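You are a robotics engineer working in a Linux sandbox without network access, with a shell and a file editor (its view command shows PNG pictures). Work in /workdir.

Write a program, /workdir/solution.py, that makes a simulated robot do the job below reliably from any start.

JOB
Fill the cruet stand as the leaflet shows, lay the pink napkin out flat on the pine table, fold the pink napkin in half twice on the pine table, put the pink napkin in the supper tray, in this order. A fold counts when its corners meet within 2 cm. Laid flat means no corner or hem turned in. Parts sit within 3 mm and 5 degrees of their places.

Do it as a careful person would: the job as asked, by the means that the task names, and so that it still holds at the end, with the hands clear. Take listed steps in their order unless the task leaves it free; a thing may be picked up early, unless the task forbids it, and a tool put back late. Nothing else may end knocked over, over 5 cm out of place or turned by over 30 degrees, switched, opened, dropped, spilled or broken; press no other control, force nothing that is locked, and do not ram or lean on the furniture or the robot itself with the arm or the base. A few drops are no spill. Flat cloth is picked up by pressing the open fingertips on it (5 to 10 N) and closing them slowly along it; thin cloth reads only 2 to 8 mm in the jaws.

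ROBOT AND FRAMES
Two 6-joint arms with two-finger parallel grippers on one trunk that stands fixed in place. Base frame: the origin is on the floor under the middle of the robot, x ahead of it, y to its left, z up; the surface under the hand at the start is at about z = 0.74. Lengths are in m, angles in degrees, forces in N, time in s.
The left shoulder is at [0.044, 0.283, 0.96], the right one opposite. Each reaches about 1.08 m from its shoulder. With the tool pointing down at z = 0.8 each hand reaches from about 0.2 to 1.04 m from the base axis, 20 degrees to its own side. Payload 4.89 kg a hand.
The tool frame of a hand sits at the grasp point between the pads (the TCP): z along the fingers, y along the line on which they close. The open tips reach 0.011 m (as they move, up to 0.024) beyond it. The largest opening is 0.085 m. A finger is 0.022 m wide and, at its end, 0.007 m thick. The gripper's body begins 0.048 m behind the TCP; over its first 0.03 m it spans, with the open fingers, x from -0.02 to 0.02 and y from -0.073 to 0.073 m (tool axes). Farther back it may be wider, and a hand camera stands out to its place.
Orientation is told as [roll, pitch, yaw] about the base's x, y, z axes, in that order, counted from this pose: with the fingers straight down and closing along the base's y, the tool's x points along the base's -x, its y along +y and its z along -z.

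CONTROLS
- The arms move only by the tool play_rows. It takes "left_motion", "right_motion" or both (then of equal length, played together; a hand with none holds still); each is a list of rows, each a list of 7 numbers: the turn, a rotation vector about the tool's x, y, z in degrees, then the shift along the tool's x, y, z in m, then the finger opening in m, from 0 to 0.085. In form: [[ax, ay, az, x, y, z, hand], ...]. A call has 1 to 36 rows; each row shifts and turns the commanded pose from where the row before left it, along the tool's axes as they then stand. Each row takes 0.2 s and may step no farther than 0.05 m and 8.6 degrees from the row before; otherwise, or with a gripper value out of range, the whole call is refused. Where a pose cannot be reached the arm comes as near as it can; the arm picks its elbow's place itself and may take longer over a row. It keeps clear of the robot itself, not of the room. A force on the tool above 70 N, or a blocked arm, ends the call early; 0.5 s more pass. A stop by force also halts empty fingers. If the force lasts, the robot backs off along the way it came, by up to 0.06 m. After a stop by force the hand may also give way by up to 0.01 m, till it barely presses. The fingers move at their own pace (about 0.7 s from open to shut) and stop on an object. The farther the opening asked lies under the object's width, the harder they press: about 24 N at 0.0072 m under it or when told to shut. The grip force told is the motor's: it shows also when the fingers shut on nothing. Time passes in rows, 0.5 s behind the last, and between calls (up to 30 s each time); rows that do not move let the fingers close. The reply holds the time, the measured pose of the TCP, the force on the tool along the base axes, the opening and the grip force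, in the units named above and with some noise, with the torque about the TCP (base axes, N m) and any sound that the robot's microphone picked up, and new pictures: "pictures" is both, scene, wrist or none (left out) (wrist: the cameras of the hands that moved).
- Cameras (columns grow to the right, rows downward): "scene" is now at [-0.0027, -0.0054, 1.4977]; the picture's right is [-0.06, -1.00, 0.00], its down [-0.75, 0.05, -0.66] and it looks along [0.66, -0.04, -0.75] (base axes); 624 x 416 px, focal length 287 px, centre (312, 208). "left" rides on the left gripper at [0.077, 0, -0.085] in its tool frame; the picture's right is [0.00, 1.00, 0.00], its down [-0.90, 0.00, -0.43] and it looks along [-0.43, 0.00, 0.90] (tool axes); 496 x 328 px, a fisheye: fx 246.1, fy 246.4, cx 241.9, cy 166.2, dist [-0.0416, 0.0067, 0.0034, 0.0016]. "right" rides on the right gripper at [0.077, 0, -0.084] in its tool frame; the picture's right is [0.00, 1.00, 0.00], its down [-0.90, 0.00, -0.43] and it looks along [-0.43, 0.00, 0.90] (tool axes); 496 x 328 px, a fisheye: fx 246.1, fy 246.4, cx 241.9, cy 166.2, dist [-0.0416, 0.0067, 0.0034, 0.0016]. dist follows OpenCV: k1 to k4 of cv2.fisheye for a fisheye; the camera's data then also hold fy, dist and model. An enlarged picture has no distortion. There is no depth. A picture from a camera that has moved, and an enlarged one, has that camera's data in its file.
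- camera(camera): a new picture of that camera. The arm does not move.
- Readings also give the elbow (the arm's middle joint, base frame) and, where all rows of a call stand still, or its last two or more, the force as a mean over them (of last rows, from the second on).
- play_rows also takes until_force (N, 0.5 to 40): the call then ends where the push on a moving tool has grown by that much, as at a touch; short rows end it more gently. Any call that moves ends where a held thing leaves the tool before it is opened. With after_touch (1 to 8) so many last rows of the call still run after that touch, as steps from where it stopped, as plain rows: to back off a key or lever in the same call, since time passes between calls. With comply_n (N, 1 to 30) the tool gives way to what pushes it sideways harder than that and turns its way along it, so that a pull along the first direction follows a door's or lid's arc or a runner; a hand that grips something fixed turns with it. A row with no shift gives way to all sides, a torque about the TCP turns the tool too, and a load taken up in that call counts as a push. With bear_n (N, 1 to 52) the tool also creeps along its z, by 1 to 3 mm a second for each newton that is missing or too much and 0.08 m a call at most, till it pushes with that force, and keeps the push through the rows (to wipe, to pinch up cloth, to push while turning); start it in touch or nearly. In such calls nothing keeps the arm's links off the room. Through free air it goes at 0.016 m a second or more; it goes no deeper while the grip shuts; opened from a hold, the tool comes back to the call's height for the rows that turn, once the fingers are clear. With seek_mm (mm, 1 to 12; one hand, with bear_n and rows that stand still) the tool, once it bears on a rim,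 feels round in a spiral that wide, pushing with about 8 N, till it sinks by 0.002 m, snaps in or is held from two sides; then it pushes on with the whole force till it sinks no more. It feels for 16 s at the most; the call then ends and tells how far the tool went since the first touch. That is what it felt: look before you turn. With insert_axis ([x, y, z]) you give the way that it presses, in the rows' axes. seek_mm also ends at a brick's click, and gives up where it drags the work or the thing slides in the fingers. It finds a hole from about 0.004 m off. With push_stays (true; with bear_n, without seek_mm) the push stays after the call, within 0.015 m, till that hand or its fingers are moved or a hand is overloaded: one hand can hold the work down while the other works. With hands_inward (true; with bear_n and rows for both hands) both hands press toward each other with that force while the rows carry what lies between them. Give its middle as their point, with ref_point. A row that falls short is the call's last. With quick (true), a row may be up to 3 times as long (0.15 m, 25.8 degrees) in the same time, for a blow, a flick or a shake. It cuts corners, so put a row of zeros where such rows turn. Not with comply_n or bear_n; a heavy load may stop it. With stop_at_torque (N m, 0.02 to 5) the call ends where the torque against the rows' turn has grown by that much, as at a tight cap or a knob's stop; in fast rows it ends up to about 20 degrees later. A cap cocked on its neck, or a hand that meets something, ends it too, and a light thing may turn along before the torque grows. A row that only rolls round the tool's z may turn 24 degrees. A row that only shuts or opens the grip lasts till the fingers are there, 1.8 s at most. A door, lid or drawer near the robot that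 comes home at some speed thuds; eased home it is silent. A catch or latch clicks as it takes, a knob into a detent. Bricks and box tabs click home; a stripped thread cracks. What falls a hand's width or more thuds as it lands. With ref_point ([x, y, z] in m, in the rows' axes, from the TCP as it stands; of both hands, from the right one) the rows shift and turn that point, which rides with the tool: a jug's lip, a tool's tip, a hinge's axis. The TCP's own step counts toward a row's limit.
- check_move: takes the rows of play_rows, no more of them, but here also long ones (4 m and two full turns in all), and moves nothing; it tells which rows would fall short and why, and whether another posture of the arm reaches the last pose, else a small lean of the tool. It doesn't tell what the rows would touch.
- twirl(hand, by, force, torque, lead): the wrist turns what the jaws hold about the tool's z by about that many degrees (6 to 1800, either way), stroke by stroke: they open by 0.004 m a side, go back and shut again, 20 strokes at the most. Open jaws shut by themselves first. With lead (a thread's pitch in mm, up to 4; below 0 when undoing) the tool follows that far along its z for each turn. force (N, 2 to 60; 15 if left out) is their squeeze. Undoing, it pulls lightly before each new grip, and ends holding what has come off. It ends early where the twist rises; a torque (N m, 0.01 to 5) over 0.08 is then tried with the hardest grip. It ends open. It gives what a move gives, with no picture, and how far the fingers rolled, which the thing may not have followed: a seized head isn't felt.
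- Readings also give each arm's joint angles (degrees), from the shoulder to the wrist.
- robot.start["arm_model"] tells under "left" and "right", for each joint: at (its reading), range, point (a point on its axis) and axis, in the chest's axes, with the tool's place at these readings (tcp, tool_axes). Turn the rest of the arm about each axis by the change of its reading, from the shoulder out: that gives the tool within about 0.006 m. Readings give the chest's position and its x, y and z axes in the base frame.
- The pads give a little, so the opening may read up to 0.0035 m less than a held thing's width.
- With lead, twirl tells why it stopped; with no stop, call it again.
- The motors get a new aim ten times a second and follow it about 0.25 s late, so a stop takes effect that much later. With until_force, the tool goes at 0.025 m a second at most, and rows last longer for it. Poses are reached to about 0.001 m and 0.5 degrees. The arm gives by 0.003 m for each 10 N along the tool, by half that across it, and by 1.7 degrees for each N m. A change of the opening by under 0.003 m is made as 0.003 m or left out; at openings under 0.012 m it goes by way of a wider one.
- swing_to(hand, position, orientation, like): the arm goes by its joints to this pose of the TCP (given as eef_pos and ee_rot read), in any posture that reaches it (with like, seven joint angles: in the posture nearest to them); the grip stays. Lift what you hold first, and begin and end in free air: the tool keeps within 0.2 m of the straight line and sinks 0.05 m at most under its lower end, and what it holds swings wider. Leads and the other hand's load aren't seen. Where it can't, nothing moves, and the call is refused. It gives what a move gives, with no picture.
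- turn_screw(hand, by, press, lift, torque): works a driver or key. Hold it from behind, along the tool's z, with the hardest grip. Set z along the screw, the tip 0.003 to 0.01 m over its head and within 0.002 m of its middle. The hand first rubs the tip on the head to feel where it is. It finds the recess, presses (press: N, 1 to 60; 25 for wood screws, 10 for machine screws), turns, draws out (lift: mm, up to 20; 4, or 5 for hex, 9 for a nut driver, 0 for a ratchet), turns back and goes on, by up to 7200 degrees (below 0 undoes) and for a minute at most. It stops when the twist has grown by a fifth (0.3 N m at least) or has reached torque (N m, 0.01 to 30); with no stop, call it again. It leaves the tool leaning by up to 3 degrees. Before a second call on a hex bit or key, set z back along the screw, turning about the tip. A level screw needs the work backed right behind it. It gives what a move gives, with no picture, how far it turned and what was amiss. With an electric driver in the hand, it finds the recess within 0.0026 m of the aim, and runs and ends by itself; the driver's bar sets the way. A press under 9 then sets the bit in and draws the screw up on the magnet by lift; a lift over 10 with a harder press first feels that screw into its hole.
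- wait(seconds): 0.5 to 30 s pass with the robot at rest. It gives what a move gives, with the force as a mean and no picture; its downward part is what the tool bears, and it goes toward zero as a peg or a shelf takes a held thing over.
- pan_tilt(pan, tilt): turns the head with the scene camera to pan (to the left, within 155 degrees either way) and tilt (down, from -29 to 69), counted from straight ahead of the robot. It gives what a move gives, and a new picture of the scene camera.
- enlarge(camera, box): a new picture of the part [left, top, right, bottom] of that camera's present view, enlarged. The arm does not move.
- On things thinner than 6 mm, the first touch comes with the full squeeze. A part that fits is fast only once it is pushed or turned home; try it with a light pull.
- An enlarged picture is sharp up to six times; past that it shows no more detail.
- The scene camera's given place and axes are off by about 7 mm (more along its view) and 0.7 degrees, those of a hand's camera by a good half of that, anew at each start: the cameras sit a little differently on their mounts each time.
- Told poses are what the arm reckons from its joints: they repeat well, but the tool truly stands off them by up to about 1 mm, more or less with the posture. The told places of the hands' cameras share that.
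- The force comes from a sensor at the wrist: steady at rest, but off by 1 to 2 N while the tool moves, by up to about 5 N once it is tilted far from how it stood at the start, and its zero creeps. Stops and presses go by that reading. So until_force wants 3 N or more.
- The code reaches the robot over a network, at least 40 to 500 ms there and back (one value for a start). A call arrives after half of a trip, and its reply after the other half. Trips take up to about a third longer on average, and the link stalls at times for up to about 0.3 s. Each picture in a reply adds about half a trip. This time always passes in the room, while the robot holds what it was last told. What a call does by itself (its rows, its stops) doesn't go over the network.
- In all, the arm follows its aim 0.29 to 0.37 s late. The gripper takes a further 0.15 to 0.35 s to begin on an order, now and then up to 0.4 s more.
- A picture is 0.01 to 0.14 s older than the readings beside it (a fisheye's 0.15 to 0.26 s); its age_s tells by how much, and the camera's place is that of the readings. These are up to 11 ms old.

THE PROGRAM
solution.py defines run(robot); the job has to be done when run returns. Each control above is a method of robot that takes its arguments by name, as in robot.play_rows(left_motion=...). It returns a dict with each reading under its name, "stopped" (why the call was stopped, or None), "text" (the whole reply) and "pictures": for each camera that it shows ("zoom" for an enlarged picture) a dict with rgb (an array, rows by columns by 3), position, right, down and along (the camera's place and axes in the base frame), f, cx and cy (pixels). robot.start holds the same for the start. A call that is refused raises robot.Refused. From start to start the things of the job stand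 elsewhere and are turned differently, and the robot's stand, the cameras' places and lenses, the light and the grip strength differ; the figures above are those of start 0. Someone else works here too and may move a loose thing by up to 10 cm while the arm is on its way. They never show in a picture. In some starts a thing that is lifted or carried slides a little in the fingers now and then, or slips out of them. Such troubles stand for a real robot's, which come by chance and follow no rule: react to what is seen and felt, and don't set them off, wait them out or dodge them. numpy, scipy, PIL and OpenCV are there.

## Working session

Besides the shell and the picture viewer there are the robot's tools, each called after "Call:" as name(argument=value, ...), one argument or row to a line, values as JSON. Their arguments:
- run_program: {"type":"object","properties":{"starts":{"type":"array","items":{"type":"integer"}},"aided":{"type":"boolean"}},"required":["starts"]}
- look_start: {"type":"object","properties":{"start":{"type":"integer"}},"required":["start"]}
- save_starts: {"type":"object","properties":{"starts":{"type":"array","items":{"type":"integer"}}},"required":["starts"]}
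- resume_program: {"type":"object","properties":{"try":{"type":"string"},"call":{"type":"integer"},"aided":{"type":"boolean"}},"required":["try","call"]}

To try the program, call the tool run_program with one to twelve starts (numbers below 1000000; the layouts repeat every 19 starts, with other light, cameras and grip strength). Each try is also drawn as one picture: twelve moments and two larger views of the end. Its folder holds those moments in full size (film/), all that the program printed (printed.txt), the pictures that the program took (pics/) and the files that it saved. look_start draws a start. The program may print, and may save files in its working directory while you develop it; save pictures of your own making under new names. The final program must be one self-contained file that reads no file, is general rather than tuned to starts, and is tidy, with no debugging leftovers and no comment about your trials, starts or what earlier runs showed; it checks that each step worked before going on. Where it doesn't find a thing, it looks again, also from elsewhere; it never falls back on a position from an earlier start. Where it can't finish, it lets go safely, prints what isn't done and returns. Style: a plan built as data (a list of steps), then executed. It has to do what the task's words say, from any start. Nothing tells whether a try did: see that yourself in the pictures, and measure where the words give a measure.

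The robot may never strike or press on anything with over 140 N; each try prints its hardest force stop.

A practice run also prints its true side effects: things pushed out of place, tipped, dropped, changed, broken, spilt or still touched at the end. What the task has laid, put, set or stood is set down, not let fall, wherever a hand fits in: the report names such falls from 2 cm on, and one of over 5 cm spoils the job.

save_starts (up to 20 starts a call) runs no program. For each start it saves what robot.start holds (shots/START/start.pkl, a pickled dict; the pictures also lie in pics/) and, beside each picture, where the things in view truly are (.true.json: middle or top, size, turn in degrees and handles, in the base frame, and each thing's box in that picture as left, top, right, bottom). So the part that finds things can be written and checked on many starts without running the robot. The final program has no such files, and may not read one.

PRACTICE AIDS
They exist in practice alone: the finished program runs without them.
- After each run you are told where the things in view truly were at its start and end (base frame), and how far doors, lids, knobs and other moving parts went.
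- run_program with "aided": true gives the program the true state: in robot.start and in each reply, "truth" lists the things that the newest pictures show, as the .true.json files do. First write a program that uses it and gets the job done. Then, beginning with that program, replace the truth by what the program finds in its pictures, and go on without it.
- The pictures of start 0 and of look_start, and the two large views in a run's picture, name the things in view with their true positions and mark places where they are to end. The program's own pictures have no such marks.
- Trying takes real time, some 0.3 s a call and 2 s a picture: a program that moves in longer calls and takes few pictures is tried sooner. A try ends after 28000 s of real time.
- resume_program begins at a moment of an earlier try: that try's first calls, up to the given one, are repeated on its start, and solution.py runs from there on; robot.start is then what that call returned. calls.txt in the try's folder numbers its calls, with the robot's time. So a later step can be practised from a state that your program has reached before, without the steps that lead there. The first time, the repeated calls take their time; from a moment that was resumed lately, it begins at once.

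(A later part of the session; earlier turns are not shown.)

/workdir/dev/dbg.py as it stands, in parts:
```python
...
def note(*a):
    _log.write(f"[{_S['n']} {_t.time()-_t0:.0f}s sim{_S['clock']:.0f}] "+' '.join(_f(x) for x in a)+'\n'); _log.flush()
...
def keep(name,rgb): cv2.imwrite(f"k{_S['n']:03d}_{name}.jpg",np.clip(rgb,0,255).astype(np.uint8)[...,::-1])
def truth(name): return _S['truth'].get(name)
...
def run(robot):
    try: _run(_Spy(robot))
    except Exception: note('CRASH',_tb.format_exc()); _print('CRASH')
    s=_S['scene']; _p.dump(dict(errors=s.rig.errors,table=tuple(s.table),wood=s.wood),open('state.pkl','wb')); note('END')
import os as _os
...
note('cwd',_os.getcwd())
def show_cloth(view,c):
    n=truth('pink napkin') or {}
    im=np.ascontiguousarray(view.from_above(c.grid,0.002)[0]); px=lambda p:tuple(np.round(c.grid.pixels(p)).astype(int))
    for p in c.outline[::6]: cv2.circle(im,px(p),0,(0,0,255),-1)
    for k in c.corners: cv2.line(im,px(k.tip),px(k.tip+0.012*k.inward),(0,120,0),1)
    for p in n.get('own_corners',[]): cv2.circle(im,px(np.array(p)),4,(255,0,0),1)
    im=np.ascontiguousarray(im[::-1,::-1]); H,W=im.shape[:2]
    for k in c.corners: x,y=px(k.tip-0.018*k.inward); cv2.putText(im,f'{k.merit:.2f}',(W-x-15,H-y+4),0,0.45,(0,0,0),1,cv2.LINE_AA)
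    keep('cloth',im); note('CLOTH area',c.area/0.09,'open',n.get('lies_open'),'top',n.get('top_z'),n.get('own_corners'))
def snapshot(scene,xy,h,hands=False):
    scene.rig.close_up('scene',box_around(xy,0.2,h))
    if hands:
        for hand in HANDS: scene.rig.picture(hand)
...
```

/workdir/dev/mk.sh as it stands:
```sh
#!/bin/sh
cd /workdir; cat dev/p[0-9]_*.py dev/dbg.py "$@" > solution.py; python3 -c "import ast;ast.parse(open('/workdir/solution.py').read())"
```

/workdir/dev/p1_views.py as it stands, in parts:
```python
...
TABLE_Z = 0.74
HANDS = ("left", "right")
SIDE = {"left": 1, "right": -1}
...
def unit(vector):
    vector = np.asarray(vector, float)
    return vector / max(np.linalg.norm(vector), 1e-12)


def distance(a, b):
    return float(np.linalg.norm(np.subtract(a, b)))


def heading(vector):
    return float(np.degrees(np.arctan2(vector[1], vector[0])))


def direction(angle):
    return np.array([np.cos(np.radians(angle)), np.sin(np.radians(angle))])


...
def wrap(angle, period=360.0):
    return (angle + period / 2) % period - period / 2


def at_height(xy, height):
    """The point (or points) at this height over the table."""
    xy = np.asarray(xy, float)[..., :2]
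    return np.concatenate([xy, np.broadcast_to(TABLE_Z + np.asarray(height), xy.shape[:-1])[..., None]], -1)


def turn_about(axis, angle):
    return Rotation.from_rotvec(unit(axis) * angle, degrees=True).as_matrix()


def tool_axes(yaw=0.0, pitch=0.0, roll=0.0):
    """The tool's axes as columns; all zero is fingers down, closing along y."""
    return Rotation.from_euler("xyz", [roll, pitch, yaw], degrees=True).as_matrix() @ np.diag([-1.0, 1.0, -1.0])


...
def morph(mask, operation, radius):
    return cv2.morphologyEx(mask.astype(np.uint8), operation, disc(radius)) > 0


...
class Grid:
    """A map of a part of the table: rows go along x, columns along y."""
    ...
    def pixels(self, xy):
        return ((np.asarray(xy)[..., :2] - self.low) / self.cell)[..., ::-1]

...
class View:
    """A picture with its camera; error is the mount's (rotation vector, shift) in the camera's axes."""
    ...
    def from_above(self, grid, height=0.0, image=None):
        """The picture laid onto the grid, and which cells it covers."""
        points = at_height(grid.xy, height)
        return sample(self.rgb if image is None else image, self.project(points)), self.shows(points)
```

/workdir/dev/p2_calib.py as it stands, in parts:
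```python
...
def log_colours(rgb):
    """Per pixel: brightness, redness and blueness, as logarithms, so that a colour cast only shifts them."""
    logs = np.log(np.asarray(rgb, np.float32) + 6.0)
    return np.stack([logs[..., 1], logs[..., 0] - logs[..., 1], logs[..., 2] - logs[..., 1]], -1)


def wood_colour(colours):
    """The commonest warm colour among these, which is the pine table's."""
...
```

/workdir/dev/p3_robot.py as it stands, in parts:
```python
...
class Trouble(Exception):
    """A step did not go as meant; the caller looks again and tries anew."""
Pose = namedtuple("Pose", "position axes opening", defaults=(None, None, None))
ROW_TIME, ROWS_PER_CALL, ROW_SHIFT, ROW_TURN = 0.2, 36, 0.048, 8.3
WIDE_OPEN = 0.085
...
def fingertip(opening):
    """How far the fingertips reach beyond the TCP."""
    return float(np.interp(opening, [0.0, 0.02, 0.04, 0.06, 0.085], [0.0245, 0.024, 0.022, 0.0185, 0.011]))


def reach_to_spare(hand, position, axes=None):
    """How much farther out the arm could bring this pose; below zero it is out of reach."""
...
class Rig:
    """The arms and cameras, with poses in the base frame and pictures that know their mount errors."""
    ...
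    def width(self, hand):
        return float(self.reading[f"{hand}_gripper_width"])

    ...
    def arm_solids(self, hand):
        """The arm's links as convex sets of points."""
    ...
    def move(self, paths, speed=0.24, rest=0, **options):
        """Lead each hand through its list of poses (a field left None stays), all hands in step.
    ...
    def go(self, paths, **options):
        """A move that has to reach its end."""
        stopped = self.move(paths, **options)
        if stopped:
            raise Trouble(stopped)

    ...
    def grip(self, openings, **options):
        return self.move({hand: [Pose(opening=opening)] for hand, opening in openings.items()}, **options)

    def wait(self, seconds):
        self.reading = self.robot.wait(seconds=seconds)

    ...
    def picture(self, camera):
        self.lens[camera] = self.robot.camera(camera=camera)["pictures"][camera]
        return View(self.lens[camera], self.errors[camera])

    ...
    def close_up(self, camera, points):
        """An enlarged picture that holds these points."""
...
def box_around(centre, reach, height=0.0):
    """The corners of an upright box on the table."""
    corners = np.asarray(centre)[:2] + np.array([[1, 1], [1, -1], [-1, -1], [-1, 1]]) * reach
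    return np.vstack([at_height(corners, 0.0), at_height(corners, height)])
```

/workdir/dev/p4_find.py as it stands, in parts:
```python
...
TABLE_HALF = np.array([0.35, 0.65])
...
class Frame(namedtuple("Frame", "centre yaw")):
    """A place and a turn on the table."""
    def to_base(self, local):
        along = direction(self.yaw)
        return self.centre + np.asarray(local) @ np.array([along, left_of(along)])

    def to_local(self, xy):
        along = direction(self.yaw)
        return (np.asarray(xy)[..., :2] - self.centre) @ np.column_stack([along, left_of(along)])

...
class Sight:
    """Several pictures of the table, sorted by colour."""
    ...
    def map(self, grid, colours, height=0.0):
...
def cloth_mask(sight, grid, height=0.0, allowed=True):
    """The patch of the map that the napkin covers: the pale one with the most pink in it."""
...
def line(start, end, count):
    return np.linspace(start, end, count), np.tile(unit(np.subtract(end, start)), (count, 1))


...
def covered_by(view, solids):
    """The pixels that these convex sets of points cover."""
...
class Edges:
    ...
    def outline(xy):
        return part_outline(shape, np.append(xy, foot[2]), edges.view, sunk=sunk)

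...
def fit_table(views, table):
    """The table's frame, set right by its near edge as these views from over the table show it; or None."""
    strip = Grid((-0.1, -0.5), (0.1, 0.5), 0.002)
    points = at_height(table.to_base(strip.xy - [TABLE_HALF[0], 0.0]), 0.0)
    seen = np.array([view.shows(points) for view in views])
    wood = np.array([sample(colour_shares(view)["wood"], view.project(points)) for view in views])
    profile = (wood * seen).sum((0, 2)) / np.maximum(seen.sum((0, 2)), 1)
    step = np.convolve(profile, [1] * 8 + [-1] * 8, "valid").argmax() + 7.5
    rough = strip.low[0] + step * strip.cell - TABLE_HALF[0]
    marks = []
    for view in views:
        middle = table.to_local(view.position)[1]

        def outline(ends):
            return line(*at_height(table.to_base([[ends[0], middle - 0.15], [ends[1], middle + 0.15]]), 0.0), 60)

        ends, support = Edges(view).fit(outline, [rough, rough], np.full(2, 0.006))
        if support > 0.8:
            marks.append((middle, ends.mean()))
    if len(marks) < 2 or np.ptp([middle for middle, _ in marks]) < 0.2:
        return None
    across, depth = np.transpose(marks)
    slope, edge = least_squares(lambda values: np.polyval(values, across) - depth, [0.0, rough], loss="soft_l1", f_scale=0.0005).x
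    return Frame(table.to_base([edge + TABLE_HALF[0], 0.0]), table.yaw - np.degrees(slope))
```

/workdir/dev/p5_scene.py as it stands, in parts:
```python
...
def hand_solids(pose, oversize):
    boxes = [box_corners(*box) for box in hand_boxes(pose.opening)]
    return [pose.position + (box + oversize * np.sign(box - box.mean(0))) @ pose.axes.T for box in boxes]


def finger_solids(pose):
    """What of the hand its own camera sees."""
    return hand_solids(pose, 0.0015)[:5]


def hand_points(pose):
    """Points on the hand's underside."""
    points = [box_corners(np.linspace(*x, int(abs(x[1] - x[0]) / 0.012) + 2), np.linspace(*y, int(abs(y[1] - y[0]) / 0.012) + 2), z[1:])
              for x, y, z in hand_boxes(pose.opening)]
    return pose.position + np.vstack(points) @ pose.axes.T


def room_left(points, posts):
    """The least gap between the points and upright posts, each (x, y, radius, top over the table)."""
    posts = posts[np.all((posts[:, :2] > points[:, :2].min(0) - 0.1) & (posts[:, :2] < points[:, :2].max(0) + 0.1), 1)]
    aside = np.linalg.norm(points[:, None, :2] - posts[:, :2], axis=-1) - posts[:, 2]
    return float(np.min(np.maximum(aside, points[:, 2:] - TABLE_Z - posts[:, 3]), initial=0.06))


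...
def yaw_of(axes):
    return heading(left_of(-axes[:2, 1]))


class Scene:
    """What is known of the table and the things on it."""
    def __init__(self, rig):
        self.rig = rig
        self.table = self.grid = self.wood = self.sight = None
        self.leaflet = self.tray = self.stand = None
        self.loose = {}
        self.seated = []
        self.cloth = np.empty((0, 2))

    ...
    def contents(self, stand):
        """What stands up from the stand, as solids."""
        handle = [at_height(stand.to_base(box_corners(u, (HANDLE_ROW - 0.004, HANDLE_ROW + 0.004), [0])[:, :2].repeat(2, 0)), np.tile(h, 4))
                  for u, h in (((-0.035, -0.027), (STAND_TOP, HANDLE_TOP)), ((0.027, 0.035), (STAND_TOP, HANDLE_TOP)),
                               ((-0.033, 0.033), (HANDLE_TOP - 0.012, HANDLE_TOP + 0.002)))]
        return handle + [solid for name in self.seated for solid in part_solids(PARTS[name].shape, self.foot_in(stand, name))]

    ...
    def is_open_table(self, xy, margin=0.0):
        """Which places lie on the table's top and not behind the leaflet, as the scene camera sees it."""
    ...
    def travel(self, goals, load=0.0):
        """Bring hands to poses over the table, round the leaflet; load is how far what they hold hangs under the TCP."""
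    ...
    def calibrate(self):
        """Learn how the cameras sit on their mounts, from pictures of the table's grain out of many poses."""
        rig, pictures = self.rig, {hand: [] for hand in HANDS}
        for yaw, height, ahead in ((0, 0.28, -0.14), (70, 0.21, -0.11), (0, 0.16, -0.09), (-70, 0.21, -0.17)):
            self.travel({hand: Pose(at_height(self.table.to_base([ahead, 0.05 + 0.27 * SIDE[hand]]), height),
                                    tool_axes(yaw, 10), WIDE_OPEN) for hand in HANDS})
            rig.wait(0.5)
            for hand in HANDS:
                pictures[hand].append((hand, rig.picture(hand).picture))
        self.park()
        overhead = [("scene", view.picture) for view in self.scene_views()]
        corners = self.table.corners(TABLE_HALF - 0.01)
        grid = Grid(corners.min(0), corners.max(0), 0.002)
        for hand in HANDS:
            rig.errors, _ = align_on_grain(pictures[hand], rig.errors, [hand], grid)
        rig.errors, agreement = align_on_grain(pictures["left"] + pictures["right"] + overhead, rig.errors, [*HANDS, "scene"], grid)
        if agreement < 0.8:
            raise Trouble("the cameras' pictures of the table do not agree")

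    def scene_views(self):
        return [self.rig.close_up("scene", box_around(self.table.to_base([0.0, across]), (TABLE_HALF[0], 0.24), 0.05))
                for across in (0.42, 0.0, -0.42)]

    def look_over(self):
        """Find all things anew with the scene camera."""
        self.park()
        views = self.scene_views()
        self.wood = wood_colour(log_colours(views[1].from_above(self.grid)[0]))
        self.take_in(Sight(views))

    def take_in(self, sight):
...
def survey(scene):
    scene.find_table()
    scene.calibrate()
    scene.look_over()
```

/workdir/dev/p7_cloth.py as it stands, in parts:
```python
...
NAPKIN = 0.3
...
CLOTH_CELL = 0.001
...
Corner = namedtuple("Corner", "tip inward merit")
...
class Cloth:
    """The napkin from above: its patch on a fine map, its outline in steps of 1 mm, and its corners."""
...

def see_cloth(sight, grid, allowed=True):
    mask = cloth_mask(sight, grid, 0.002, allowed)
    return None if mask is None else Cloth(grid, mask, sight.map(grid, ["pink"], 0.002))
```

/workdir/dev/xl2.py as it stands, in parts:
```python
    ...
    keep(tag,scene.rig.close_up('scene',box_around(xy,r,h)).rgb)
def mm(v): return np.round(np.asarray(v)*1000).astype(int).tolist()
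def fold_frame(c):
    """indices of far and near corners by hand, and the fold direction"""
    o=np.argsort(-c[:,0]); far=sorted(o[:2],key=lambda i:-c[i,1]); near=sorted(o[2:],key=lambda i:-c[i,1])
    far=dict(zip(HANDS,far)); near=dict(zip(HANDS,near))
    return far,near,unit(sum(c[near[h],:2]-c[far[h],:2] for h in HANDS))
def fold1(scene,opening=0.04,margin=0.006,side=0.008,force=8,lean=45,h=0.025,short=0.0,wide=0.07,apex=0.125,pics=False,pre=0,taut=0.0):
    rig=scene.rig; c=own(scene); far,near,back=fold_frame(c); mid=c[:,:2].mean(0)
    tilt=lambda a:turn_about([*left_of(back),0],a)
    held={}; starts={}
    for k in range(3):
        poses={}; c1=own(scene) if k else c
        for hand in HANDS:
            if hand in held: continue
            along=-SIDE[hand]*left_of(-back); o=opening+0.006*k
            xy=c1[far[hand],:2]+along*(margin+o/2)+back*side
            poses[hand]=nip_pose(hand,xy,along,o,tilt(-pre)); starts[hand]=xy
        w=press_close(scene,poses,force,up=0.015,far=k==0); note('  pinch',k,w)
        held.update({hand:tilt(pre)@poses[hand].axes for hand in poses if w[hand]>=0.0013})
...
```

```bash
cd /workdir; python3 - <<'E'
p='dev/p4_find.py'; s=open(p).read()
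s=s.replace("return Frame(table.to_base([edge + TABLE_HALF[0], 0.0]), table.yaw - np.degrees(slope))","return Frame(table.to_base([edge - 0.001 + TABLE_HALF[0], 0.0]), table.yaw - np.degrees(slope))")
open(p,'w').write(s)

p='dev/p5_scene.py'; s=open(p).read()
s=s.replace("""        self.table = self.grid = self.wood = self.sight = None
        self.leaflet = self.tray = self.stand = None
""","""        self.table = self.grid = self.sight = None
        self.leaflet = self.tray = self.stand = self.bed = self.tray_home = None
        self.wood = {}
""")
s=s.replace("""            raise Trouble("the cameras' pictures of the table do not agree")
""","""            raise Trouble("the cameras' pictures of the table do not agree")
        views = {hand: [View(picture, rig.errors[hand]) for _, picture in pictures[hand]] for hand in HANDS}
        self.wood = {hand: wood_colour(np.array([log_colours(view.rgb[::4, ::4]) for view in views[hand]])) for hand in HANDS}
        table = fit_table(views["left"] + views["right"], self.table)
        if not table:
            raise Trouble("the table's near edge is not in sight")
        self.table = table
""")
s=s.replace("""        views = self.scene_views()
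        self.wood = wood_colour(log_colours(views[1].from_above(self.grid)[0]))
        self.take_in(Sight(views))
""","""        self.take_in(Sight(self.scene_views()))
""")
open(p,'w').write(s)

p='dev/p7_cloth.py'; s=open(p).read()
s=s[:s.index("\n\ndef see_cloth")]
s+='''
    def quad(self):
        """The corners of the patch taken as a four-sided one: near left, near right, far right, far left."""
        centre, size, angle = cv2.minAreaRect(self.outline.astype(np.float32))
        turns = round(angle / 90)
        half = np.array(size[::-1] if turns % 2 else size) / 2
        box = np.roll(Frame(np.array(centre), angle - 90 * turns).corners(half), -1, 0)
        return [self.corner_near(place) for place in box]

    def corner_near(self, place):
        nearest = self.outline[np.linalg.norm(self.outline - place, axis=1).argmin()]
        return min(self.corners + [Corner(nearest, unit(self.centre - nearest), 0.0)],
                   key=lambda corner: distance(corner.tip, place) + 0.02 * (corner.merit == 0))

    def measures(self):
        """The quad's sides, from the near one on, and the farthest that the outline strays from them."""
        tips = np.array([corner.tip for corner in self.quad()])
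        polygon = tips.astype(np.float32)
        stray = max(abs(cv2.pointPolygonTest(polygon, tuple(point), True)) for point in self.outline[::3])
        return np.linalg.norm(np.roll(tips, -1, 0) - tips, axis=1), stray

    def lies_flat(self):
        sides, stray = self.measures()
        note("  flat?", sides, stray, [round(corner.merit, 2) for corner in self.quad()], self.area / sides.mean() ** 2)
        return (sides.min() > NAPKIN - 0.009 and sides.max() < NAPKIN + 0.02 and stray < 0.009
                and min(corner.merit for corner in self.quad()) > 0.6)


def look_at_napkin(scene, around, reach=0.24):
    """The napkin as the scene camera sees it past the arms, or None."""
    rig = scene.rig
    view = rig.close_up("scene", box_around(around, reach))
    sight = Sight([view])
    grid = Grid.around(around, reach + 0.04, CLOTH_CELL)
    solids = [solid for hand in HANDS for solid in rig.arm_solids(hand) + hand_solids(rig.pose(hand), 0.004)]
    solids += scene.contents(scene.stand) if scene.stand else []
    hidden, _ = view.from_above(grid, 0.002, covered_by(view, solids))
    allowed = scene.is_open_table(grid.xy) | scene.is_open_table(grid.xy + [0.02, 0.0])
    mask = cloth_mask(sight, grid, 0.002, allowed & (hidden < 0.5))
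    cloth = None if mask is None else Cloth(grid, mask, sight.map(grid, ["pink"], 0.002))
    show_cloth(view, cloth)
    return cloth


def sight_corner(scene, hand, corner, reach):
    """The napkin's corner within reach of this one, as the hand's camera sees it now; or None."""
    view, grid = scene.rig.picture(hand), Grid.around(corner.tip, reach + 0.05, CLOTH_CELL)
    tint = log_colours(cv2.GaussianBlur(view.rgb, (0, 0), 0.6)) - scene.wood[hand]
    pale = np.clip((tint[..., 2] - 0.1) / 0.16, 0, 1) * (tint[..., 1] > -0.36)
    share, seen = view.from_above(grid, 0.002, pale * (1 - covered_by(view, finger_solids(scene.rig.pose(hand)))))
    labels, count = ndimage.label(morph((share > 0.5) & seen & scene.is_open_table(grid.xy), cv2.MORPH_OPEN, 1))
    inside = np.linalg.norm(grid.xy - corner.tip - 0.03 * corner.inward, axis=-1) < 0.03
    amounts = ndimage.sum(inside, labels, np.arange(1, count + 1)) * grid.cell ** 2
    if not count or amounts.max() < 0.0002:
        show_corner(view, grid, None, corner, None)
        return None
    patch = Cloth(grid, ndimage.binary_fill_holes(labels == 1 + amounts.argmax()), np.zeros(grid.shape, np.float32))
    fitting = [found for found in patch.corners if distance(found.tip, corner.tip) < reach and found.inward @ corner.inward > 0.7]
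    found = min(fitting, key=lambda found: found.tip @ corner.inward + 0.3 * distance(found.tip, corner.tip), default=None)
    show_corner(view, grid, patch, corner, found)
    return found
'''
open(p,'w').write(s)

p='dev/dbg.py'; s=open(p).read()
s=s.replace("def show_cloth(view,c):\n","def show_cloth(view,c):\n    if c is None: note('CLOTH none'); return\n")
s=s.replace("n.get('own_corners'))\ndef snapshot","mm(np.array(n.get('own_corners',[[0,0,0]]))-[0,0,0.74]),'gaps',_gaps(n))\ndef snapshot")
s+='''def mm(v): return np.round(np.asarray(v)*1000).astype(int).tolist()
def _gaps(n):
    if 'own_corners' not in n: return ''
    c=np.array(n['own_corners']); return mm(np.linalg.norm(c[:,None]-c,axis=-1)[np.triu_indices(4,1)])
def show_corner(view,grid,patch,corner,found):
    im=np.ascontiguousarray(cv2.resize(view.from_above(grid,0.002)[0],None,fx=2,fy=2)); px=lambda p:tuple(np.round(2*grid.pixels(p)+0.5).astype(int))
    if patch is not None:
        for p in patch.outline[::4]: cv2.circle(im,px(p),0,(0,0,255),-1)
    cv2.circle(im,px(corner.tip),3,(255,255,0),1)
    if found: cv2.line(im,px(found.tip),px(found.tip+0.012*found.inward),(0,120,0),1)
    c=np.array((truth('pink napkin') or {}).get('own_corners',[[0,0,0]]))
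    for p in c: cv2.circle(im,px(p),4,(255,0,0),1)
    keep('corner',im[::-1,::-1]); near=c[np.linalg.norm(c[:,:2]-corner.tip,axis=1)<0.045]
    note('  corner seen-expected',found and mm(found.tip-corner.tip),'true-expected',mm(near-[*corner.tip,0.74]))
def gauge(scene,tag):
    if truth('pink napkin'):
        scene.rig.robot.enlarge(camera='scene',box=[200,100,460,300]); n=truth('pink napkin'); note('  TRUE',tag,mm(np.array(n['own_corners'])-[0,0,0.74]),'gaps',_gaps(n),'top',n['top_z'])
'''
s=s.replace("table=tuple(s.table),wood=s.wood)","table=tuple(s.table),wood=s.wood,**{k:getattr(s,k) and tuple(getattr(s,k)) for k in ('leaflet','tray','stand','bed','tray_home')},seated=s.seated,loose=s.loose)")
open(p,'w').write(s)
E
cat > dev/p8_napkin.py <<'E'


# ---------------------------------------------------------------- taking hold of the napkin

PRESS_FORCE, EMPTY_JAWS = 8, 0.0008
OVERHANG, BITE, SCOOP_LEAN = 0.021, 0.024, -30
HANG_HEIGHT = 0.325

# A hand that holds the napkin's rim: its axes when the corner points outwards as named, and how much cloth it has taken.
Held = namedtuple("Held", "axes outward bite")


def tips_at(xy, height, axes, opening=0.0):
    """The pose with the fingertips at this height over the table."""
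    return Pose(at_height(xy, height) - axes[:, 2] * fingertip(opening), axes, opening)


def tips_of(rig, hand):
    aim = rig.aim[hand]
    return aim.position + aim.axes[:, 2] * fingertip(0.0)


def across_edge(hand):
    """The axes with which the fingers close along x and the hand's camera is on the outside."""
    return tool_axes(-90 * SIDE[hand])


def posed(frame, place, height, axes, lean=0.0, opening=0.0):
    """The fingertips at this place of the frame, with axes that turn with it; lean tips the hand along its first axis."""
    return tips_at(frame.to_base(place), height, turn_about([0, 0, 1], frame.yaw) @ turn_about([0, 1, 0], lean) @ axes, opening)


def raised(pose, height):
    return pose._replace(position=pose.position + [0, 0, height])


def in_step(stations):
    return {hand: [station[hand] for station in stations] for hand in stations[0]}


def check_held(rig, hands):
    note("  held", [(hand, rig.width(hand)) for hand in hands])
    for hand in hands:
        if rig.width(hand) < EMPTY_JAWS:
            raise Trouble(f"the {hand} hand does not hold the napkin")


def let_go(scene, hands, opening):
    """Open the fingers and draw them back along their own line."""
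    rig = scene.rig
    rig.grip({hand: opening for hand in hands})
    for _ in range(2):
        if not rig.move({hand: [Pose(rig.aim[hand].position - 0.06 * rig.aim[hand].axes[:, 2])] for hand in hands}, speed=0.08):
            break


def pinch_pose(scene, hand, xy, closing, opening, turn):
    """The pose just over a pinch, the way round that leaves the most room; turn is how the hand will turn afterwards."""
    posts = scene.posts(cloth=False)

    def merit(pose):
        yaws = np.array([0.0, turn]) + yaw_of(pose.axes)
        camera_out = SIDE[hand] * pose.axes[1, 0]
        return (min(room_left(hand_points(pose), posts), 0.015) + 0.002 * camera_out
                - 0.001 * max(np.abs(yaws + 10).max() - 135, 0))

    return max((tips_at(xy, 0.007, tool_axes(yaw), opening) for yaw in wrap(heading(closing) + np.array([90, -90]))), key=merit)


def pinch(scene, hand, corner, outward):
    """Press the open fingertips on a corner and close them along it; outward is the way it is to point later on."""
    rig = scene.rig
    turn = wrap(heading(outward) - heading(-corner.inward))
    for opening, force in V.get("pinches", ((0.036, 9), (0.046, 12), (0.052, 16))):
        def over(corner):
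            return pinch_pose(scene, hand, corner.tip + (0.006 + opening / 2) * corner.inward, corner.inward, opening, turn)

        scene.travel({hand: raised(over(corner), 0.09)})
        rig.wait(0.5)
        corner = sight_corner(scene, hand, corner, 0.03)
        if corner is None:
            raise Trouble("the napkin's corner is not where it was")
        pose = over(corner)
        rig.go({hand: [raised(pose, 0.06), pose]}, speed=0.12)
        rig.move({hand: [Pose()] * 6}, bear_n=force)
        start = rig.aim[hand].position
        closing = [Pose(start + np.append(corner.inward, 0) * (opening - gap) / 4, None, gap) for gap in np.linspace(opening, 0.007, 6)]
        rig.move({hand: closing}, rest=1, bear_n=force)
        rig.grip({hand: 0.0})
        for _ in range(2):
            if not rig.move({hand: [Pose(at_height(rig.aim[hand].position, 0.05))]}, speed=0.06):
                break
        note("  pinch", hand, opening, rig.width(hand))
        if rig.width(hand) > EMPTY_JAWS + 0.0004:
            return Held(pose.axes, -corner.inward, 0.02)
        let_go(scene, [hand], 0.04)
    raise Trouble("the fingers got no hold of the napkin's corner")


def slide(scene, fingers, start, goal, marks):
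    """Press fingertips on the napkin and move it as a whole from one frame to another.

    fingers gives each hand's place and axes in the frame; marks gives the corner that it first makes sure of.
    """
    rig = scene.rig
    turn = wrap(goal.yaw - start.yaw)

    def poses(part, height):
        frame = Frame(start.centre + part * (goal.centre - start.centre), start.yaw + part * turn)
        return {hand: posed(frame, place, height, axes, opening=opening) for hand, (place, axes, opening) in fingers.items()}

    scene.travel(poses(0, 0.07))
    rig.wait(0.5)
    for hand, corner in marks.items():
        if sight_corner(scene, hand, corner, 0.018) is None:
            raise Trouble("the napkin is not where it was")
    rig.go(in_step([poses(0, 0.011)]), speed=0.12)
    rig.move({hand: [Pose()] * 6 for hand in fingers}, bear_n=PRESS_FORCE)
    sunk = {hand: rig.aim[hand].position[2] - pose.position[2] for hand, pose in poses(0, 0.0).items()}
    way = max(distance(poses(0, 0)[hand].position, poses(1, 0)[hand].position) for hand in fingers)
    count = int(np.clip(max(way / 0.012, abs(turn) / 5), 2, ROWS_PER_CALL - 2))
    rig.go(in_step([{hand: raised(pose, sunk[hand]) for hand, pose in poses(part, 0.0).items()}
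                    for part in np.arange(1, count + 1) / count]), rest=1, bear_n=PRESS_FORCE)
    rig.go(in_step([poses(1, 0.06)]))


def scoop(scene, places):
    """Take what hangs over the table's edge by its two faces; places tells where along the bed's edge, for each hand."""
    rig = scene.rig

    def poses(depth, height, opening):
        """The outer fingertip so far in from the edge and so high."""
        inward = direction(-SCOOP_LEAN) * opening / 2
        return {hand: posed(scene.bed, [depth + inward[0], place], height + inward[1], across_edge(hand), SCOOP_LEAN, opening)
                for hand, place in places.items()}

    scene.travel(poses(-0.032, 0.06, WIDE_OPEN))
    rig.go(in_step([poses(-0.032, -0.01, WIDE_OPEN), poses(-0.022, -0.032, WIDE_OPEN)]), speed=0.1)
    rig.go(in_step([poses(-0.006, -0.032, WIDE_OPEN), poses(-0.006, 0.002, WIDE_OPEN), poses(0.002, 0.006, WIDE_OPEN)]
                   + [poses(0.002, 0.006, opening) for opening in np.linspace(WIDE_OPEN, 0.008, 9)[1:]]), speed=0.05)
    rig.go(in_step([poses(0.002, 0.006, 0.0)]), rest=4)
    gauge(scene, "scooped")
    check_held(rig, places)


# ---------------------------------------------------------------- the bed: the napkin's place at the table's near edge

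def steepest_lean(scene, poses_at, leans):
    """The first of these leans at which the hands are in reach and clear of the things on the table."""
    posts = scene.posts(cloth=False)
    for lean in leans:
        if all(reach_to_spare(hand, pose.position, pose.axes) > 0.012 and room_left(hand_points(pose._replace(opening=0.025)), posts) > 0.008
               for hand, pose in poses_at(lean).items()):
            return lean
    return leans[-1]


def choose_bed(scene):
    """The stretch of the table's near edge with the most room for the napkin and the hands, and how much that is."""
    posts = scene.posts(cloth=False)
    sheet = Grid((0.0, -NAPKIN / 2), (NAPKIN + 0.02, NAPKIN / 2 + 0.01), NAPKIN / 20).xy.reshape(-1, 2)
    options = []
    for across in np.arange(-0.2, 0.201, 0.01):
        bed = Frame(scene.table.to_base([-TABLE_HALF[0], scene.table.to_local([0.5, across])[1]]), scene.table.yaw)
        hands = [posed(bed, [NAPKIN - 0.012, 0.135 * SIDE[hand]], 0.016, across_edge(hand), 20, 0.025) for hand in HANDS]
        room = room_left(np.vstack([at_height(bed.to_base(sheet), 0.0), *map(hand_points, hands)]), posts)
        options.append((min(room, 0.04) + 0.2 * room - 0.1 * abs(across), room, bed))
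    _, room, bed = max(options, key=lambda option: option[0])
    return bed, room


def clear_view(scene):
    """Take the hands aside, just out of the scene camera's view of the bed."""
    rig = scene.rig
    rig.go({hand: [Pose(at_height(rig.aim[hand].position, max(rig.aim[hand].position[2] - TABLE_Z, 0.15)))] for hand in HANDS})
    scene.travel({hand: Pose(at_height(scene.bed.to_base([0.08, 0.38 * SIDE[hand]]), 0.22), tool_axes(-45 * SIDE[hand])) for hand in HANDS})


def find_napkin(scene):
    """Look for the napkin on its bed, else all over the table."""
    clear_view(scene)
    around = scene.bed.to_base([NAPKIN / 2, 0.0])
    cloth = look_at_napkin(scene, around, 0.21)
    if cloth is None or np.abs(cloth.outline - around).max() > 0.2:
        scene.look_over()
        cloth = look_at_napkin(scene, scene.cloth.mean(0)) if len(scene.cloth) else None
    if cloth is None:
        raise Trouble("the napkin is not in sight")
    return cloth


# ---------------------------------------------------------------- laying the napkin out

def hem_frame(left, right):
    """The frame in the middle between two corners, with its first axis into the napkin if the hem faces the robot."""
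    return Frame((left.tip + right.tip) / 2, heading(left.tip - right.tip) - 90)


def take_near_hem(scene, left, right):
    """Slide the hem between these corners over the table's edge and take it at both ends. Returns where it lay."""
    hem, half = hem_frame(left, right), distance(left.tip, right.tip) / 2
    fingers = {hand: ([0.035, (half - 0.032) * SIDE[hand]], across_edge(hand), 0.0) for hand in HANDS}
    slide(scene, fingers, hem, Frame(scene.bed.to_base([-OVERHANG, 0.0]), scene.bed.yaw), {"left": left, "right": right})
    gauge(scene, "slid")
    scoop(scene, {hand: (half - 0.018) * SIDE[hand] for hand in HANDS})
    return hem


def pair_merit(cloth, left, right):
    """How likely two corners are to be neighbours that lie open, and to lie well for the hands."""
    span = distance(left.tip, right.tip)
    if not 0.08 < span < NAPKIN + 0.025 or left.tip[1] - right.tip[1] < 0.3 * span:
        return -1.0
    hem = hem_frame(left, right)
    depth = hem.to_local(cloth.outline)[:, 0]
    return left.merit + right.merit + span - 8 * min(depth.max(), -depth.min()) + 0.2 * (depth.mean() > 0)


def pinch_pair(scene, cloth, left, right):
    """Pinch two corners, drawing the first one away to make room for the other hand."""
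    rig = scene.rig
    way = -np.sign(hem_frame(left, right).to_local(cloth.centre)[0])
    outwards = {hand: unit([way, SIDE[hand]]) for hand in HANDS}
    corners = {"left": left, "right": right}
    first, second = sorted(HANDS, key=lambda hand: -corners[hand].merit)
    held = {first: pinch(scene, first, corners[first], outwards[first])}
    apart = corners[first].tip - corners[second].tip
    goal = corners[second].tip + max(0.235, np.linalg.norm(apart) - 0.03) * unit(unit(apart) + [0, SIDE[first]])
    rig.go({first: [tips_at(goal, 0.035, turned(held[first], outwards[first]))]}, speed=0.1)
    check_held(rig, [first])
    cloth = look_at_napkin(scene, cloth.centre, 0.22)
    if cloth:
        corners[second] = max(cloth.corners, default=corners[second],
                              key=lambda corner: corner.merit - 8 * distance(corner.tip, corners[second].tip))
    held[second] = pinch(scene, second, corners[second], outwards[second])
    return {hand: turned(held[hand], outwards[hand]) for hand in HANDS}


def turned(held, outward):
    return turn_about([0, 0, 1], wrap(heading(outward) - heading(held.outward))) @ held.axes


def hang_and_sweep(scene, axes, leans, opening):
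    """Lift the napkin by two corners, draw the hem taut, and pull it onto the bed over the table's edge, which smooths it."""
    rig, bed = scene.rig, scene.bed
    tips = np.array([bed.to_local(tips_of(rig, hand)) for hand in HANDS])
    span, depth = min(distance(*tips), NAPKIN - 0.04), float(np.clip(tips[:, 0].mean(), 0.04, 0.2))

    def poses(depth, height, lean=0.0):
        return {hand: posed(bed, [depth, span / 2 * SIDE[hand]], height, axes[hand], lean) for hand in HANDS}

    rig.go(in_step([poses(depth, 0.16), poses(0.06, HANG_HEIGHT)]), speed=0.18)
    check_held(rig, HANDS)
    span = NAPKIN
    rig.move(in_step([poses(0.06, HANG_HEIGHT)]), speed=0.01, until_force=3)
    span = distance(*(tips_of(rig, hand) for hand in HANDS)) - 0.005
    note("  taut", span)
    check_held(rig, HANDS)
    end = NAPKIN + 0.012 - BITE
    lean = steepest_lean(scene, lambda lean: poses(end, 0.016, lean), leans)
    rig.go(in_step([poses(0.06, HANG_HEIGHT), poses(-0.02, HANG_HEIGHT), poses(-0.02, 0.13)]), speed=0.18)
    snapshot(scene, bed.centre, 0.1)
    rig.go(in_step([poses(0.05, 0.085), poses(0.13, 0.05, lean / 2), poses(end - 0.03, 0.03, lean), poses(end, 0.016, lean)]), speed=0.12)
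    check_held(rig, HANDS)
    note("  lean", lean)
    let_go(scene, HANDS, opening)


def spread_once(scene, cloth):
    """One round of lifting the napkin by its best two corners and laying it down."""
    corners = [corner for corner in cloth.corners if scene.bed.to_local(corner.tip + 0.03 * corner.inward)[0] > 0.005]
    pairs = sorted(itertools.permutations(corners, 2), key=lambda pair: -pair_merit(cloth, *pair))
    if not pairs:
        raise Trouble("the napkin shows no two corners")
    left, right = pairs[0]
    hem = hem_frame(left, right)
    note("  pair", left, right, pair_merit(cloth, left, right))
    square = all(corner.merit > 0.5 and corner.inward @ direction(hem.yaw - 45 * SIDE[hand]) > 0.9 for hand, corner in zip(HANDS, (left, right)))
    if square and distance(left.tip, right.tip) > 0.22 and abs(wrap(hem.yaw - scene.bed.yaw)) < 40:
        take_near_hem(scene, left, right)
        hang_and_sweep(scene, {hand: across_edge(hand) for hand in HANDS}, (40, 30, 20, 10), 0.02)
    else:
        hang_and_sweep(scene, pinch_pair(scene, cloth, left, right), (20, 10, 0), 0.05)


def spread_napkin(scene):
    for _ in range(6):
        cloth = find_napkin(scene)
        if cloth.lies_flat():
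            return
        spread_once(scene, cloth)
    raise Trouble("the napkin does not lie flat")


# ---------------------------------------------------------------- folding

PULL_BACK = 0.05


def moved(corner, start, goal):
    """The corner after a slide from one frame to another."""
    return Corner(goal.to_base(start.to_local(corner.tip)), direction(heading(corner.inward) + goal.yaw - start.yaw), corner.merit)


def fold_over(scene, far, insets):
    """Carry the held end over onto the far one. Each hand holds so far in from the corner that is to meet the one in far."""
    rig, bed = scene.rig, scene.bed
    starts = {hand: np.array([-PULL_BACK, bed.to_local(tips_of(rig, hand))[1]]) for hand in far}
    far = {hand: corner._replace(tip=corner.tip - (PULL_BACK + 0.008) * direction(bed.yaw)) for hand, corner in far.items()}

    def ends():
        places = {hand: bed.to_local(corner.tip) - [BITE + V.get("short", 0), insets[hand] * SIDE[hand]] for hand, corner in far.items()}
        shift = np.mean([places[hand][1] - starts[hand][1] for hand in far])
        return {hand: np.array([places[hand][0], starts[hand][1] + shift]) for hand in far}

    def poses(part, height, lean):
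        return {hand: posed(bed, starts[hand] + part * (end - starts[hand]), height, across_edge(hand), lean) for hand, end in ends().items()}

    lean = steepest_lean(scene, lambda lean: poses(1.0, 0.016, lean), V.get("leans", (45, 38, 30, 20)))
    rig.go(in_step([poses(0.0, 0.03, -10), poses(0.2, 0.075, 0), poses(0.5, 0.12, lean / 3), poses(0.74, 0.08, 0.8 * lean),
                    poses(0.88, 0.04, lean)]), speed=0.1, rest=2)
    check_held(rig, far)
    far = {hand: sight_corner(scene, hand, corner, 0.03) or corner for hand, corner in far.items()}
    rig.go(in_step([poses(1.0, 0.016, lean)]), speed=0.06, rest=1)
    note("  lean", lean)
    gauge(scene, "landed")
    let_go(scene, far, 0.02)


def first_fold(scene):
    cloth = find_napkin(scene)
    near_left, near_right, far_right, far_left = cloth.quad()
    hem = take_near_hem(scene, near_left, near_right)
    goal = Frame(scene.bed.to_base([-OVERHANG, 0.0]), scene.bed.yaw)
    fold_over(scene, {"left": moved(far_left, hem, goal), "right": moved(far_right, hem, goal)}, {hand: 0.018 for hand in HANDS})


def second_fold(scene):
    """Turn the folded napkin till one end hangs over the edge, and carry that end onto the other."""
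    bed = scene.bed
    cloth = find_napkin(scene)
    note("  strip", *cloth.measures())
    hand, other = HANDS if bed.centre[1] > 0 else HANDS[::-1]
    side = SIDE[hand]
    spine_near, spine_far, hem_far, hem_near = cloth.quad() if hand == "left" else np.array(cloth.quad(), object)[[1, 0, 3, 2]].tolist()
    spine_near, spine_far, hem_far, hem_near = (Corner(*corner) for corner in (spine_near, spine_far, hem_far, hem_near))
    tips = np.array([spine_near.tip, spine_far.tip, hem_far.tip, hem_near.tip])
    start = Frame(tips.mean(0), heading(tips[1] + tips[2] - tips[0] - tips[3]))
    half = -start.to_local(hem_near.tip)[0]
    goal = Frame(bed.to_base([half - OVERHANG, 0.0]), bed.yaw)
    fingers = {hand: ([0.04 - half, 0.0], tool_axes(0), 0.0), other: ([half - 0.04, 0.0], tool_axes(90 * side), 0.0)}
    slide(scene, fingers, start, goal, {hand: spine_near, other: spine_far})
    gauge(scene, "turned")
    scene.rig.go({other: [Pose(at_height(scene.rig.aim[other].position, 0.16)), Pose(at_height(bed.to_base([0.1, -0.38 * side]), 0.22))]})
    inset = V.get("inset", 0.045)
    scoop(scene, {hand: start.to_local(hem_near.tip)[1] - side * inset})
    fold_over(scene, {hand: moved(hem_far, start, goal)}, {hand: inset})
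    note("  quarter", *find_napkin(scene).measures())
E
cat > dev/x10.py <<'E'
V={}
def _run(robot):
    scene=Scene(Rig(robot)); survey(scene); scene.bed,room=choose_bed(scene); note('bed',scene.bed,room)
    for step in (spread_napkin,first_fold,second_fold):
        for k in range(3):
            note('STEP',step.__name__)
            try: step(scene); break
            except Trouble as t:
                note('TROUBLE',t); let_go(scene,HANDS,0.05)
                if step is not spread_napkin: return
        else: return
E
sh dev/mk.sh dev/x10.py
```

```text
(no output)
```

Call:
run_program(
  starts=[2,6,18,14,11,3],
  aided=true,
)

```text
start 2: the program ran to its end; ended at 93 s after 51 calls; force stops 0; side effects: none; picture: runs/039_start2/film.png
truly, at the start (base frame, m): cruet stand middle [0.713, 0.416, 0.779], turned 89.0 degrees; salt pot middle [0.601, 0.253, 0.773], turned -48.0 degrees; pepper pot middle [0.54, 0.557, 0.773], turned -32.0 degrees; vinegar bottle middle [0.464, 0.532, 0.789], turned -45.0 degrees; oil bottle middle [0.411, 0.429, 0.789], turned -55.0 degrees; mustard pot middle [0.421, 0.288, 0.761], turned 2.0 degrees; mustard lid middle [0.605, 0.428, 0.753], turned -136.0 degrees; pink napkin middle [0.521, 0.106, 0.76], its own corners [[0.561, 0.167, 0.741], [0.575, 0.04, 0.743], [0.431, 0.024, 0.741], [0.403, 0.149, 0.741]], 25% lying open; pine table top [0.7, 0.08, 0.74], turned -90.0 degrees; supper tray top [0.681, -0.297, 0.744], turned -73.0 degrees; supper tray middle [0.681, -0.297, 0.749], turned -73.0 degrees
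truly, at the end (base frame, m): cruet stand middle [0.713, 0.416, 0.779], turned 89.0 degrees; salt pot middle [0.601, 0.253, 0.773], turned -48.0 degrees; pepper pot middle [0.54, 0.557, 0.773], turned -32.0 degrees; vinegar bottle middle [0.464, 0.532, 0.789], turned -45.0 degrees; oil bottle middle [0.411, 0.429, 0.789], turned -55.0 degrees; mustard pot middle [0.421, 0.288, 0.761], turned 2.0 degrees; pink napkin middle [0.521, 0.106, 0.76], its own corners [[0.561, 0.167, 0.741], [0.575, 0.04, 0.743], [0.431, 0.024, 0.741], [0.403, 0.149, 0.741]], 25% lying open; pine table top [0.7, 0.08, 0.74], turned -90.0 degrees; supper tray top [0.681, -0.297, 0.744], turned -73.0 degrees; supper tray middle [0.681, -0.297, 0.749], turned -73.0 degrees

start 6: the program ran to its end; ended at 82 s after 51 calls; force stops 0; side effects: none; picture: runs/039_start6/film.png
truly, at the start (base frame, m): cruet stand middle [0.635, 0.605, 0.779], turned -177.0 degrees; salt pot middle [0.622, 0.341, 0.773], turned 23.0 degrees; pepper pot middle [0.533, 0.337, 0.773], turned -124.0 degrees; vinegar bottle middle [0.748, 0.352, 0.789], turned -137.0 degrees; oil bottle middle [0.49, 0.405, 0.789], turned -150.0 degrees; mustard pot middle [0.595, 0.198, 0.761], turned -23.0 degrees; mustard lid middle [0.804, 0.514, 0.753], turned 21.0 degrees; pink napkin middle [0.563, 0.046, 0.757], its own corners [[0.566, 0.133, 0.741], [0.643, 0.051, 0.741], [0.529, -0.07, 0.741], [0.421, 0.07, 0.741]], 31% lying open; pine table top [0.75, 0.08, 0.74], turned -90.0 degrees; supper tray top [0.627, -0.288, 0.744], turned -67.0 degrees; supper tray middle [0.627, -0.288, 0.749], turned -67.0 degrees
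truly, at the end (base frame, m): cruet stand middle [0.635, 0.605, 0.779], turned -177.0 degrees; salt pot middle [0.622, 0.341, 0.773], turned 23.0 degrees; pepper pot middle [0.533, 0.337, 0.773], turned -124.0 degrees; vinegar bottle middle [0.748, 0.352, 0.789], turned -137.0 degrees; oil bottle middle [0.49, 0.405, 0.789], turned -150.0 degrees; mustard pot middle [0.595, 0.198, 0.761], turned -23.0 degrees; mustard lid middle [0.804, 0.514, 0.753], turned 21.0 degrees; pink napkin middle [0.563, 0.046, 0.757], its own corners [[0.566, 0.133, 0.741], [0.643, 0.051, 0.741], [0.529, -0.07, 0.741], [0.421, 0.07, 0.741]], 31% lying open; pine table top [0.75, 0.08, 0.74], turned -90.0 degrees; supper tray top [0.627, -0.288, 0.744], turned -67.0 degrees; supper tray middle [0.627, -0.288, 0.749], turned -67.0 degrees

start 18: the program ran to its end; ended at 118 s after 69 calls; force stops 0; side effects: none; picture: runs/039_start18/film.png
truly, at the start (base frame, m): cruet stand middle [0.808, 0.457, 0.779], turned 102.0 degrees; salt pot middle [0.701, 0.538, 0.773], turned -94.0 degrees; pepper pot middle [0.917, 0.312, 0.773], turned 61.0 degrees; vinegar bottle middle [0.749, 0.208, 0.789], turned 133.0 degrees; oil bottle middle [0.544, 0.444, 0.789], turned 173.0 degrees; mustard pot middle [0.62, 0.491, 0.761], turned 141.0 degrees; mustard lid middle [0.659, 0.393, 0.753], turned 117.0 degrees; pink napkin middle [0.75, -0.007, 0.758], its own corners [[0.78, 0.066, 0.741], [0.82, -0.047, 0.741], [0.669, -0.109, 0.741], [0.615, 0.026, 0.742]], 29% lying open; pine table top [0.85, 0.03, 0.74], turned -90.0 degrees; supper tray top [0.854, -0.25, 0.744], turned -67.0 degrees
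truly, at the end (base frame, m): cruet stand middle [0.808, 0.457, 0.779], turned 102.0 degrees; salt pot middle [0.701, 0.538, 0.773], turned -94.0 degrees; pepper pot middle [0.917, 0.312, 0.773], turned 61.0 degrees; vinegar bottle middle [0.749, 0.208, 0.789], turned 133.0 degrees; oil bottle middle [0.544, 0.444, 0.789], turned 173.0 degrees; mustard pot middle [0.62, 0.491, 0.761], turned 141.0 degrees; mustard lid middle [0.659, 0.393, 0.753], turned 117.0 degrees; pink napkin middle [0.75, -0.007, 0.758], its own corners [[0.78, 0.066, 0.741], [0.82, -0.047, 0.741], [0.669, -0.109, 0.741], [0.615, 0.026, 0.742]], 29% lying open; pine table top [0.85, 0.03, 0.74], turned -90.0 degrees; supper tray top [0.854, -0.25, 0.744], turned -67.0 degrees; supper tray middle [0.854, -0.25, 0.749], turned -67.0 degrees

start 14: the program ran to its end; ended at 229 s after 127 calls; force stops 0; side effects: none; picture: runs/039_start14/film.png
truly, at the start (base frame, m): cruet stand middle [0.832, 0.41, 0.779], turned -97.0 degrees; salt pot middle [0.576, 0.492, 0.773], turned 70.0 degrees; pepper pot middle [0.611, 0.146, 0.773], turned 166.0 degrees; vinegar bottle middle [0.679, 0.576, 0.789], turned -28.0 degrees; oil bottle middle [0.641, 0.448, 0.789], turned -58.0 degrees; mustard pot middle [0.675, 0.352, 0.761], turned -14.0 degrees; mustard lid middle [0.679, 0.232, 0.753], turned 19.0 degrees; pink napkin middle [0.682, -0.047, 0.756], its own corners [[0.701, 0.04, 0.741], [0.745, -0.08, 0.741], [0.645, -0.164, 0.741], [0.554, -0.008, 0.741]], 28% lying open; pine table top [0.8, 0.03, 0.74], turned -90.0 degrees; supper tray top [0.741, -0.358, 0.744], turned -108.0 degrees; supper tray middle [0.741, -0.358, 0.749], turned -108.0 degrees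; cruet leaflet middle [1.014, 0.192, 0.873], turned -86.0 degrees
truly, at the end (base frame, m): cruet stand middle [0.832, 0.41, 0.779], turned -97.0 degrees; salt pot middle [0.576, 0.492, 0.773], turned 70.0 degrees; pepper pot middle [0.611, 0.146, 0.773], turned 166.0 degrees; vinegar bottle middle [0.679, 0.576, 0.789], turned -28.0 degrees; mustard lid middle [0.679, 0.232, 0.753], turned 19.0 degrees; pink napkin middle [0.62, -0.027, 0.742], its own corners [[0.706, 0.13, 0.741], [0.701, -0.182, 0.741], [0.686, -0.184, 0.747], [0.69, 0.125, 0.747]], 50% lying open; pine table top [0.8, 0.03, 0.74], turned -90.0 degrees; supper tray top [0.741, -0.358, 0.744], turned -108.0 degrees; supper tray middle [0.741, -0.358, 0.749], turned -108.0 degrees; cruet leaflet middle [1.014, 0.192, 0.873], turned -86.0 degrees

start 11: the program ran to its end; ended at 235 s after 139 calls; force stops 0; side effects: none; picture: runs/039_start11/film.png
truly, at the start (base frame, m): cruet stand middle [0.73, 0.506, 0.779], turned 11.0 degrees; salt pot middle [0.561, 0.293, 0.773], turned 1.0 degrees; pepper pot middle [0.511, 0.41, 0.773], turned -54.0 degrees; vinegar bottle middle [0.501, 0.172, 0.789], turned 53.0 degrees; oil bottle middle [0.502, 0.473, 0.789], turned -106.0 degrees; mustard pot middle [0.772, 0.365, 0.761], turned 79.0 degrees; mustard lid middle [0.595, 0.13, 0.753], turned 17.0 degrees; pink napkin middle [0.678, 0.022, 0.758], its own corners [[0.676, 0.105, 0.741], [0.752, 0.014, 0.741], [0.7, -0.103, 0.741], [0.538, 0.028, 0.741]], 29% lying open; pine table top [0.8, 0.03, 0.74], turned -90.0 degrees; supper tray top [0.69, -0.359, 0.744], turned -109.0 degrees
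truly, at the end (base frame, m): cruet stand middle [0.73, 0.506, 0.779], turned 11.0 degrees; salt pot middle [0.561, 0.293, 0.773], turned 1.0 degrees; pepper pot middle [0.511, 0.41, 0.773], turned -54.0 degrees; vinegar bottle middle [0.501, 0.172, 0.789], turned 53.0 degrees; oil bottle middle [0.502, 0.473, 0.789], turned -106.0 degrees; mustard lid middle [0.595, 0.13, 0.753], turned 17.0 degrees; pink napkin middle [0.611, -0.045, 0.741], its own corners [[0.77, 0.107, 0.749], [0.455, 0.107, 0.741], [0.459, -0.201, 0.753], [0.767, -0.197, 0.749]], 98% lying open; pine table top [0.8, 0.03, 0.74], turned -90.0 degrees; supper tray top [0.69, -0.359, 0.744], turned -109.0 degrees; cruet leaflet middle [0.967, 0.105, 0.873], turned -86.0 degrees; supper tray middle [0.69, -0.359, 0.749], turned -109.0 degrees

start 3: the program ran to its end; ended at 246 s after 135 calls; force stops 0; side effects: none; picture: runs/039_start3/film.png
truly, at the start (base frame, m): cruet stand middle [0.678, 0.243, 0.779], turned -39.0 degrees; salt pot middle [0.854, 0.368, 0.773], turned -83.0 degrees; pepper pot middle [0.689, 0.415, 0.773], turned 114.0 degrees; vinegar bottle middle [0.779, 0.458, 0.789], turned 138.0 degrees; oil bottle middle [0.543, 0.388, 0.789], turned -88.0 degrees; mustard pot middle [0.509, 0.248, 0.761], turned -17.0 degrees; mustard lid middle [0.605, 0.483, 0.753], turned 15.0 degrees; pink napkin middle [0.675, -0.011, 0.758], its own corners [[0.689, 0.09, 0.741], [0.753, -0.003, 0.741], [0.625, -0.128, 0.741], [0.542, -0.003, 0.741]], 27% lying open; pine table top [0.8, 0.03, 0.74], turned -90.0 degrees; supper tray top [0.765, -0.349, 0.744], turned -72.0 degrees; supper tray middle [0.765, -0.349, 0.749], turned -72.0 degrees
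truly, at the end (base frame, m): cruet stand middle [0.678, 0.243, 0.779], turned -39.0 degrees; salt pot middle [0.854, 0.368, 0.773], turned -83.0 degrees; mustard pot middle [0.509, 0.248, 0.761], turned -17.0 degrees; mustard lid middle [0.605, 0.483, 0.753], turned 15.0 degrees; pink napkin middle [0.61, -0.041, 0.741], its own corners [[0.454, 0.111, 0.741], [0.768, 0.115, 0.741], [0.771, -0.198, 0.741], [0.46, -0.189, 0.748]], 98% lying open; pine table top [0.8, 0.03, 0.74], turned -90.0 degrees; supper tray top [0.765, -0.349, 0.744], turned -72.0 degrees; cruet leaflet middle [1.006, 0.103, 0.873], turned -94.0 degrees; supper tray middle [0.765, -0.349, 0.749], turned -72.0 degrees
```

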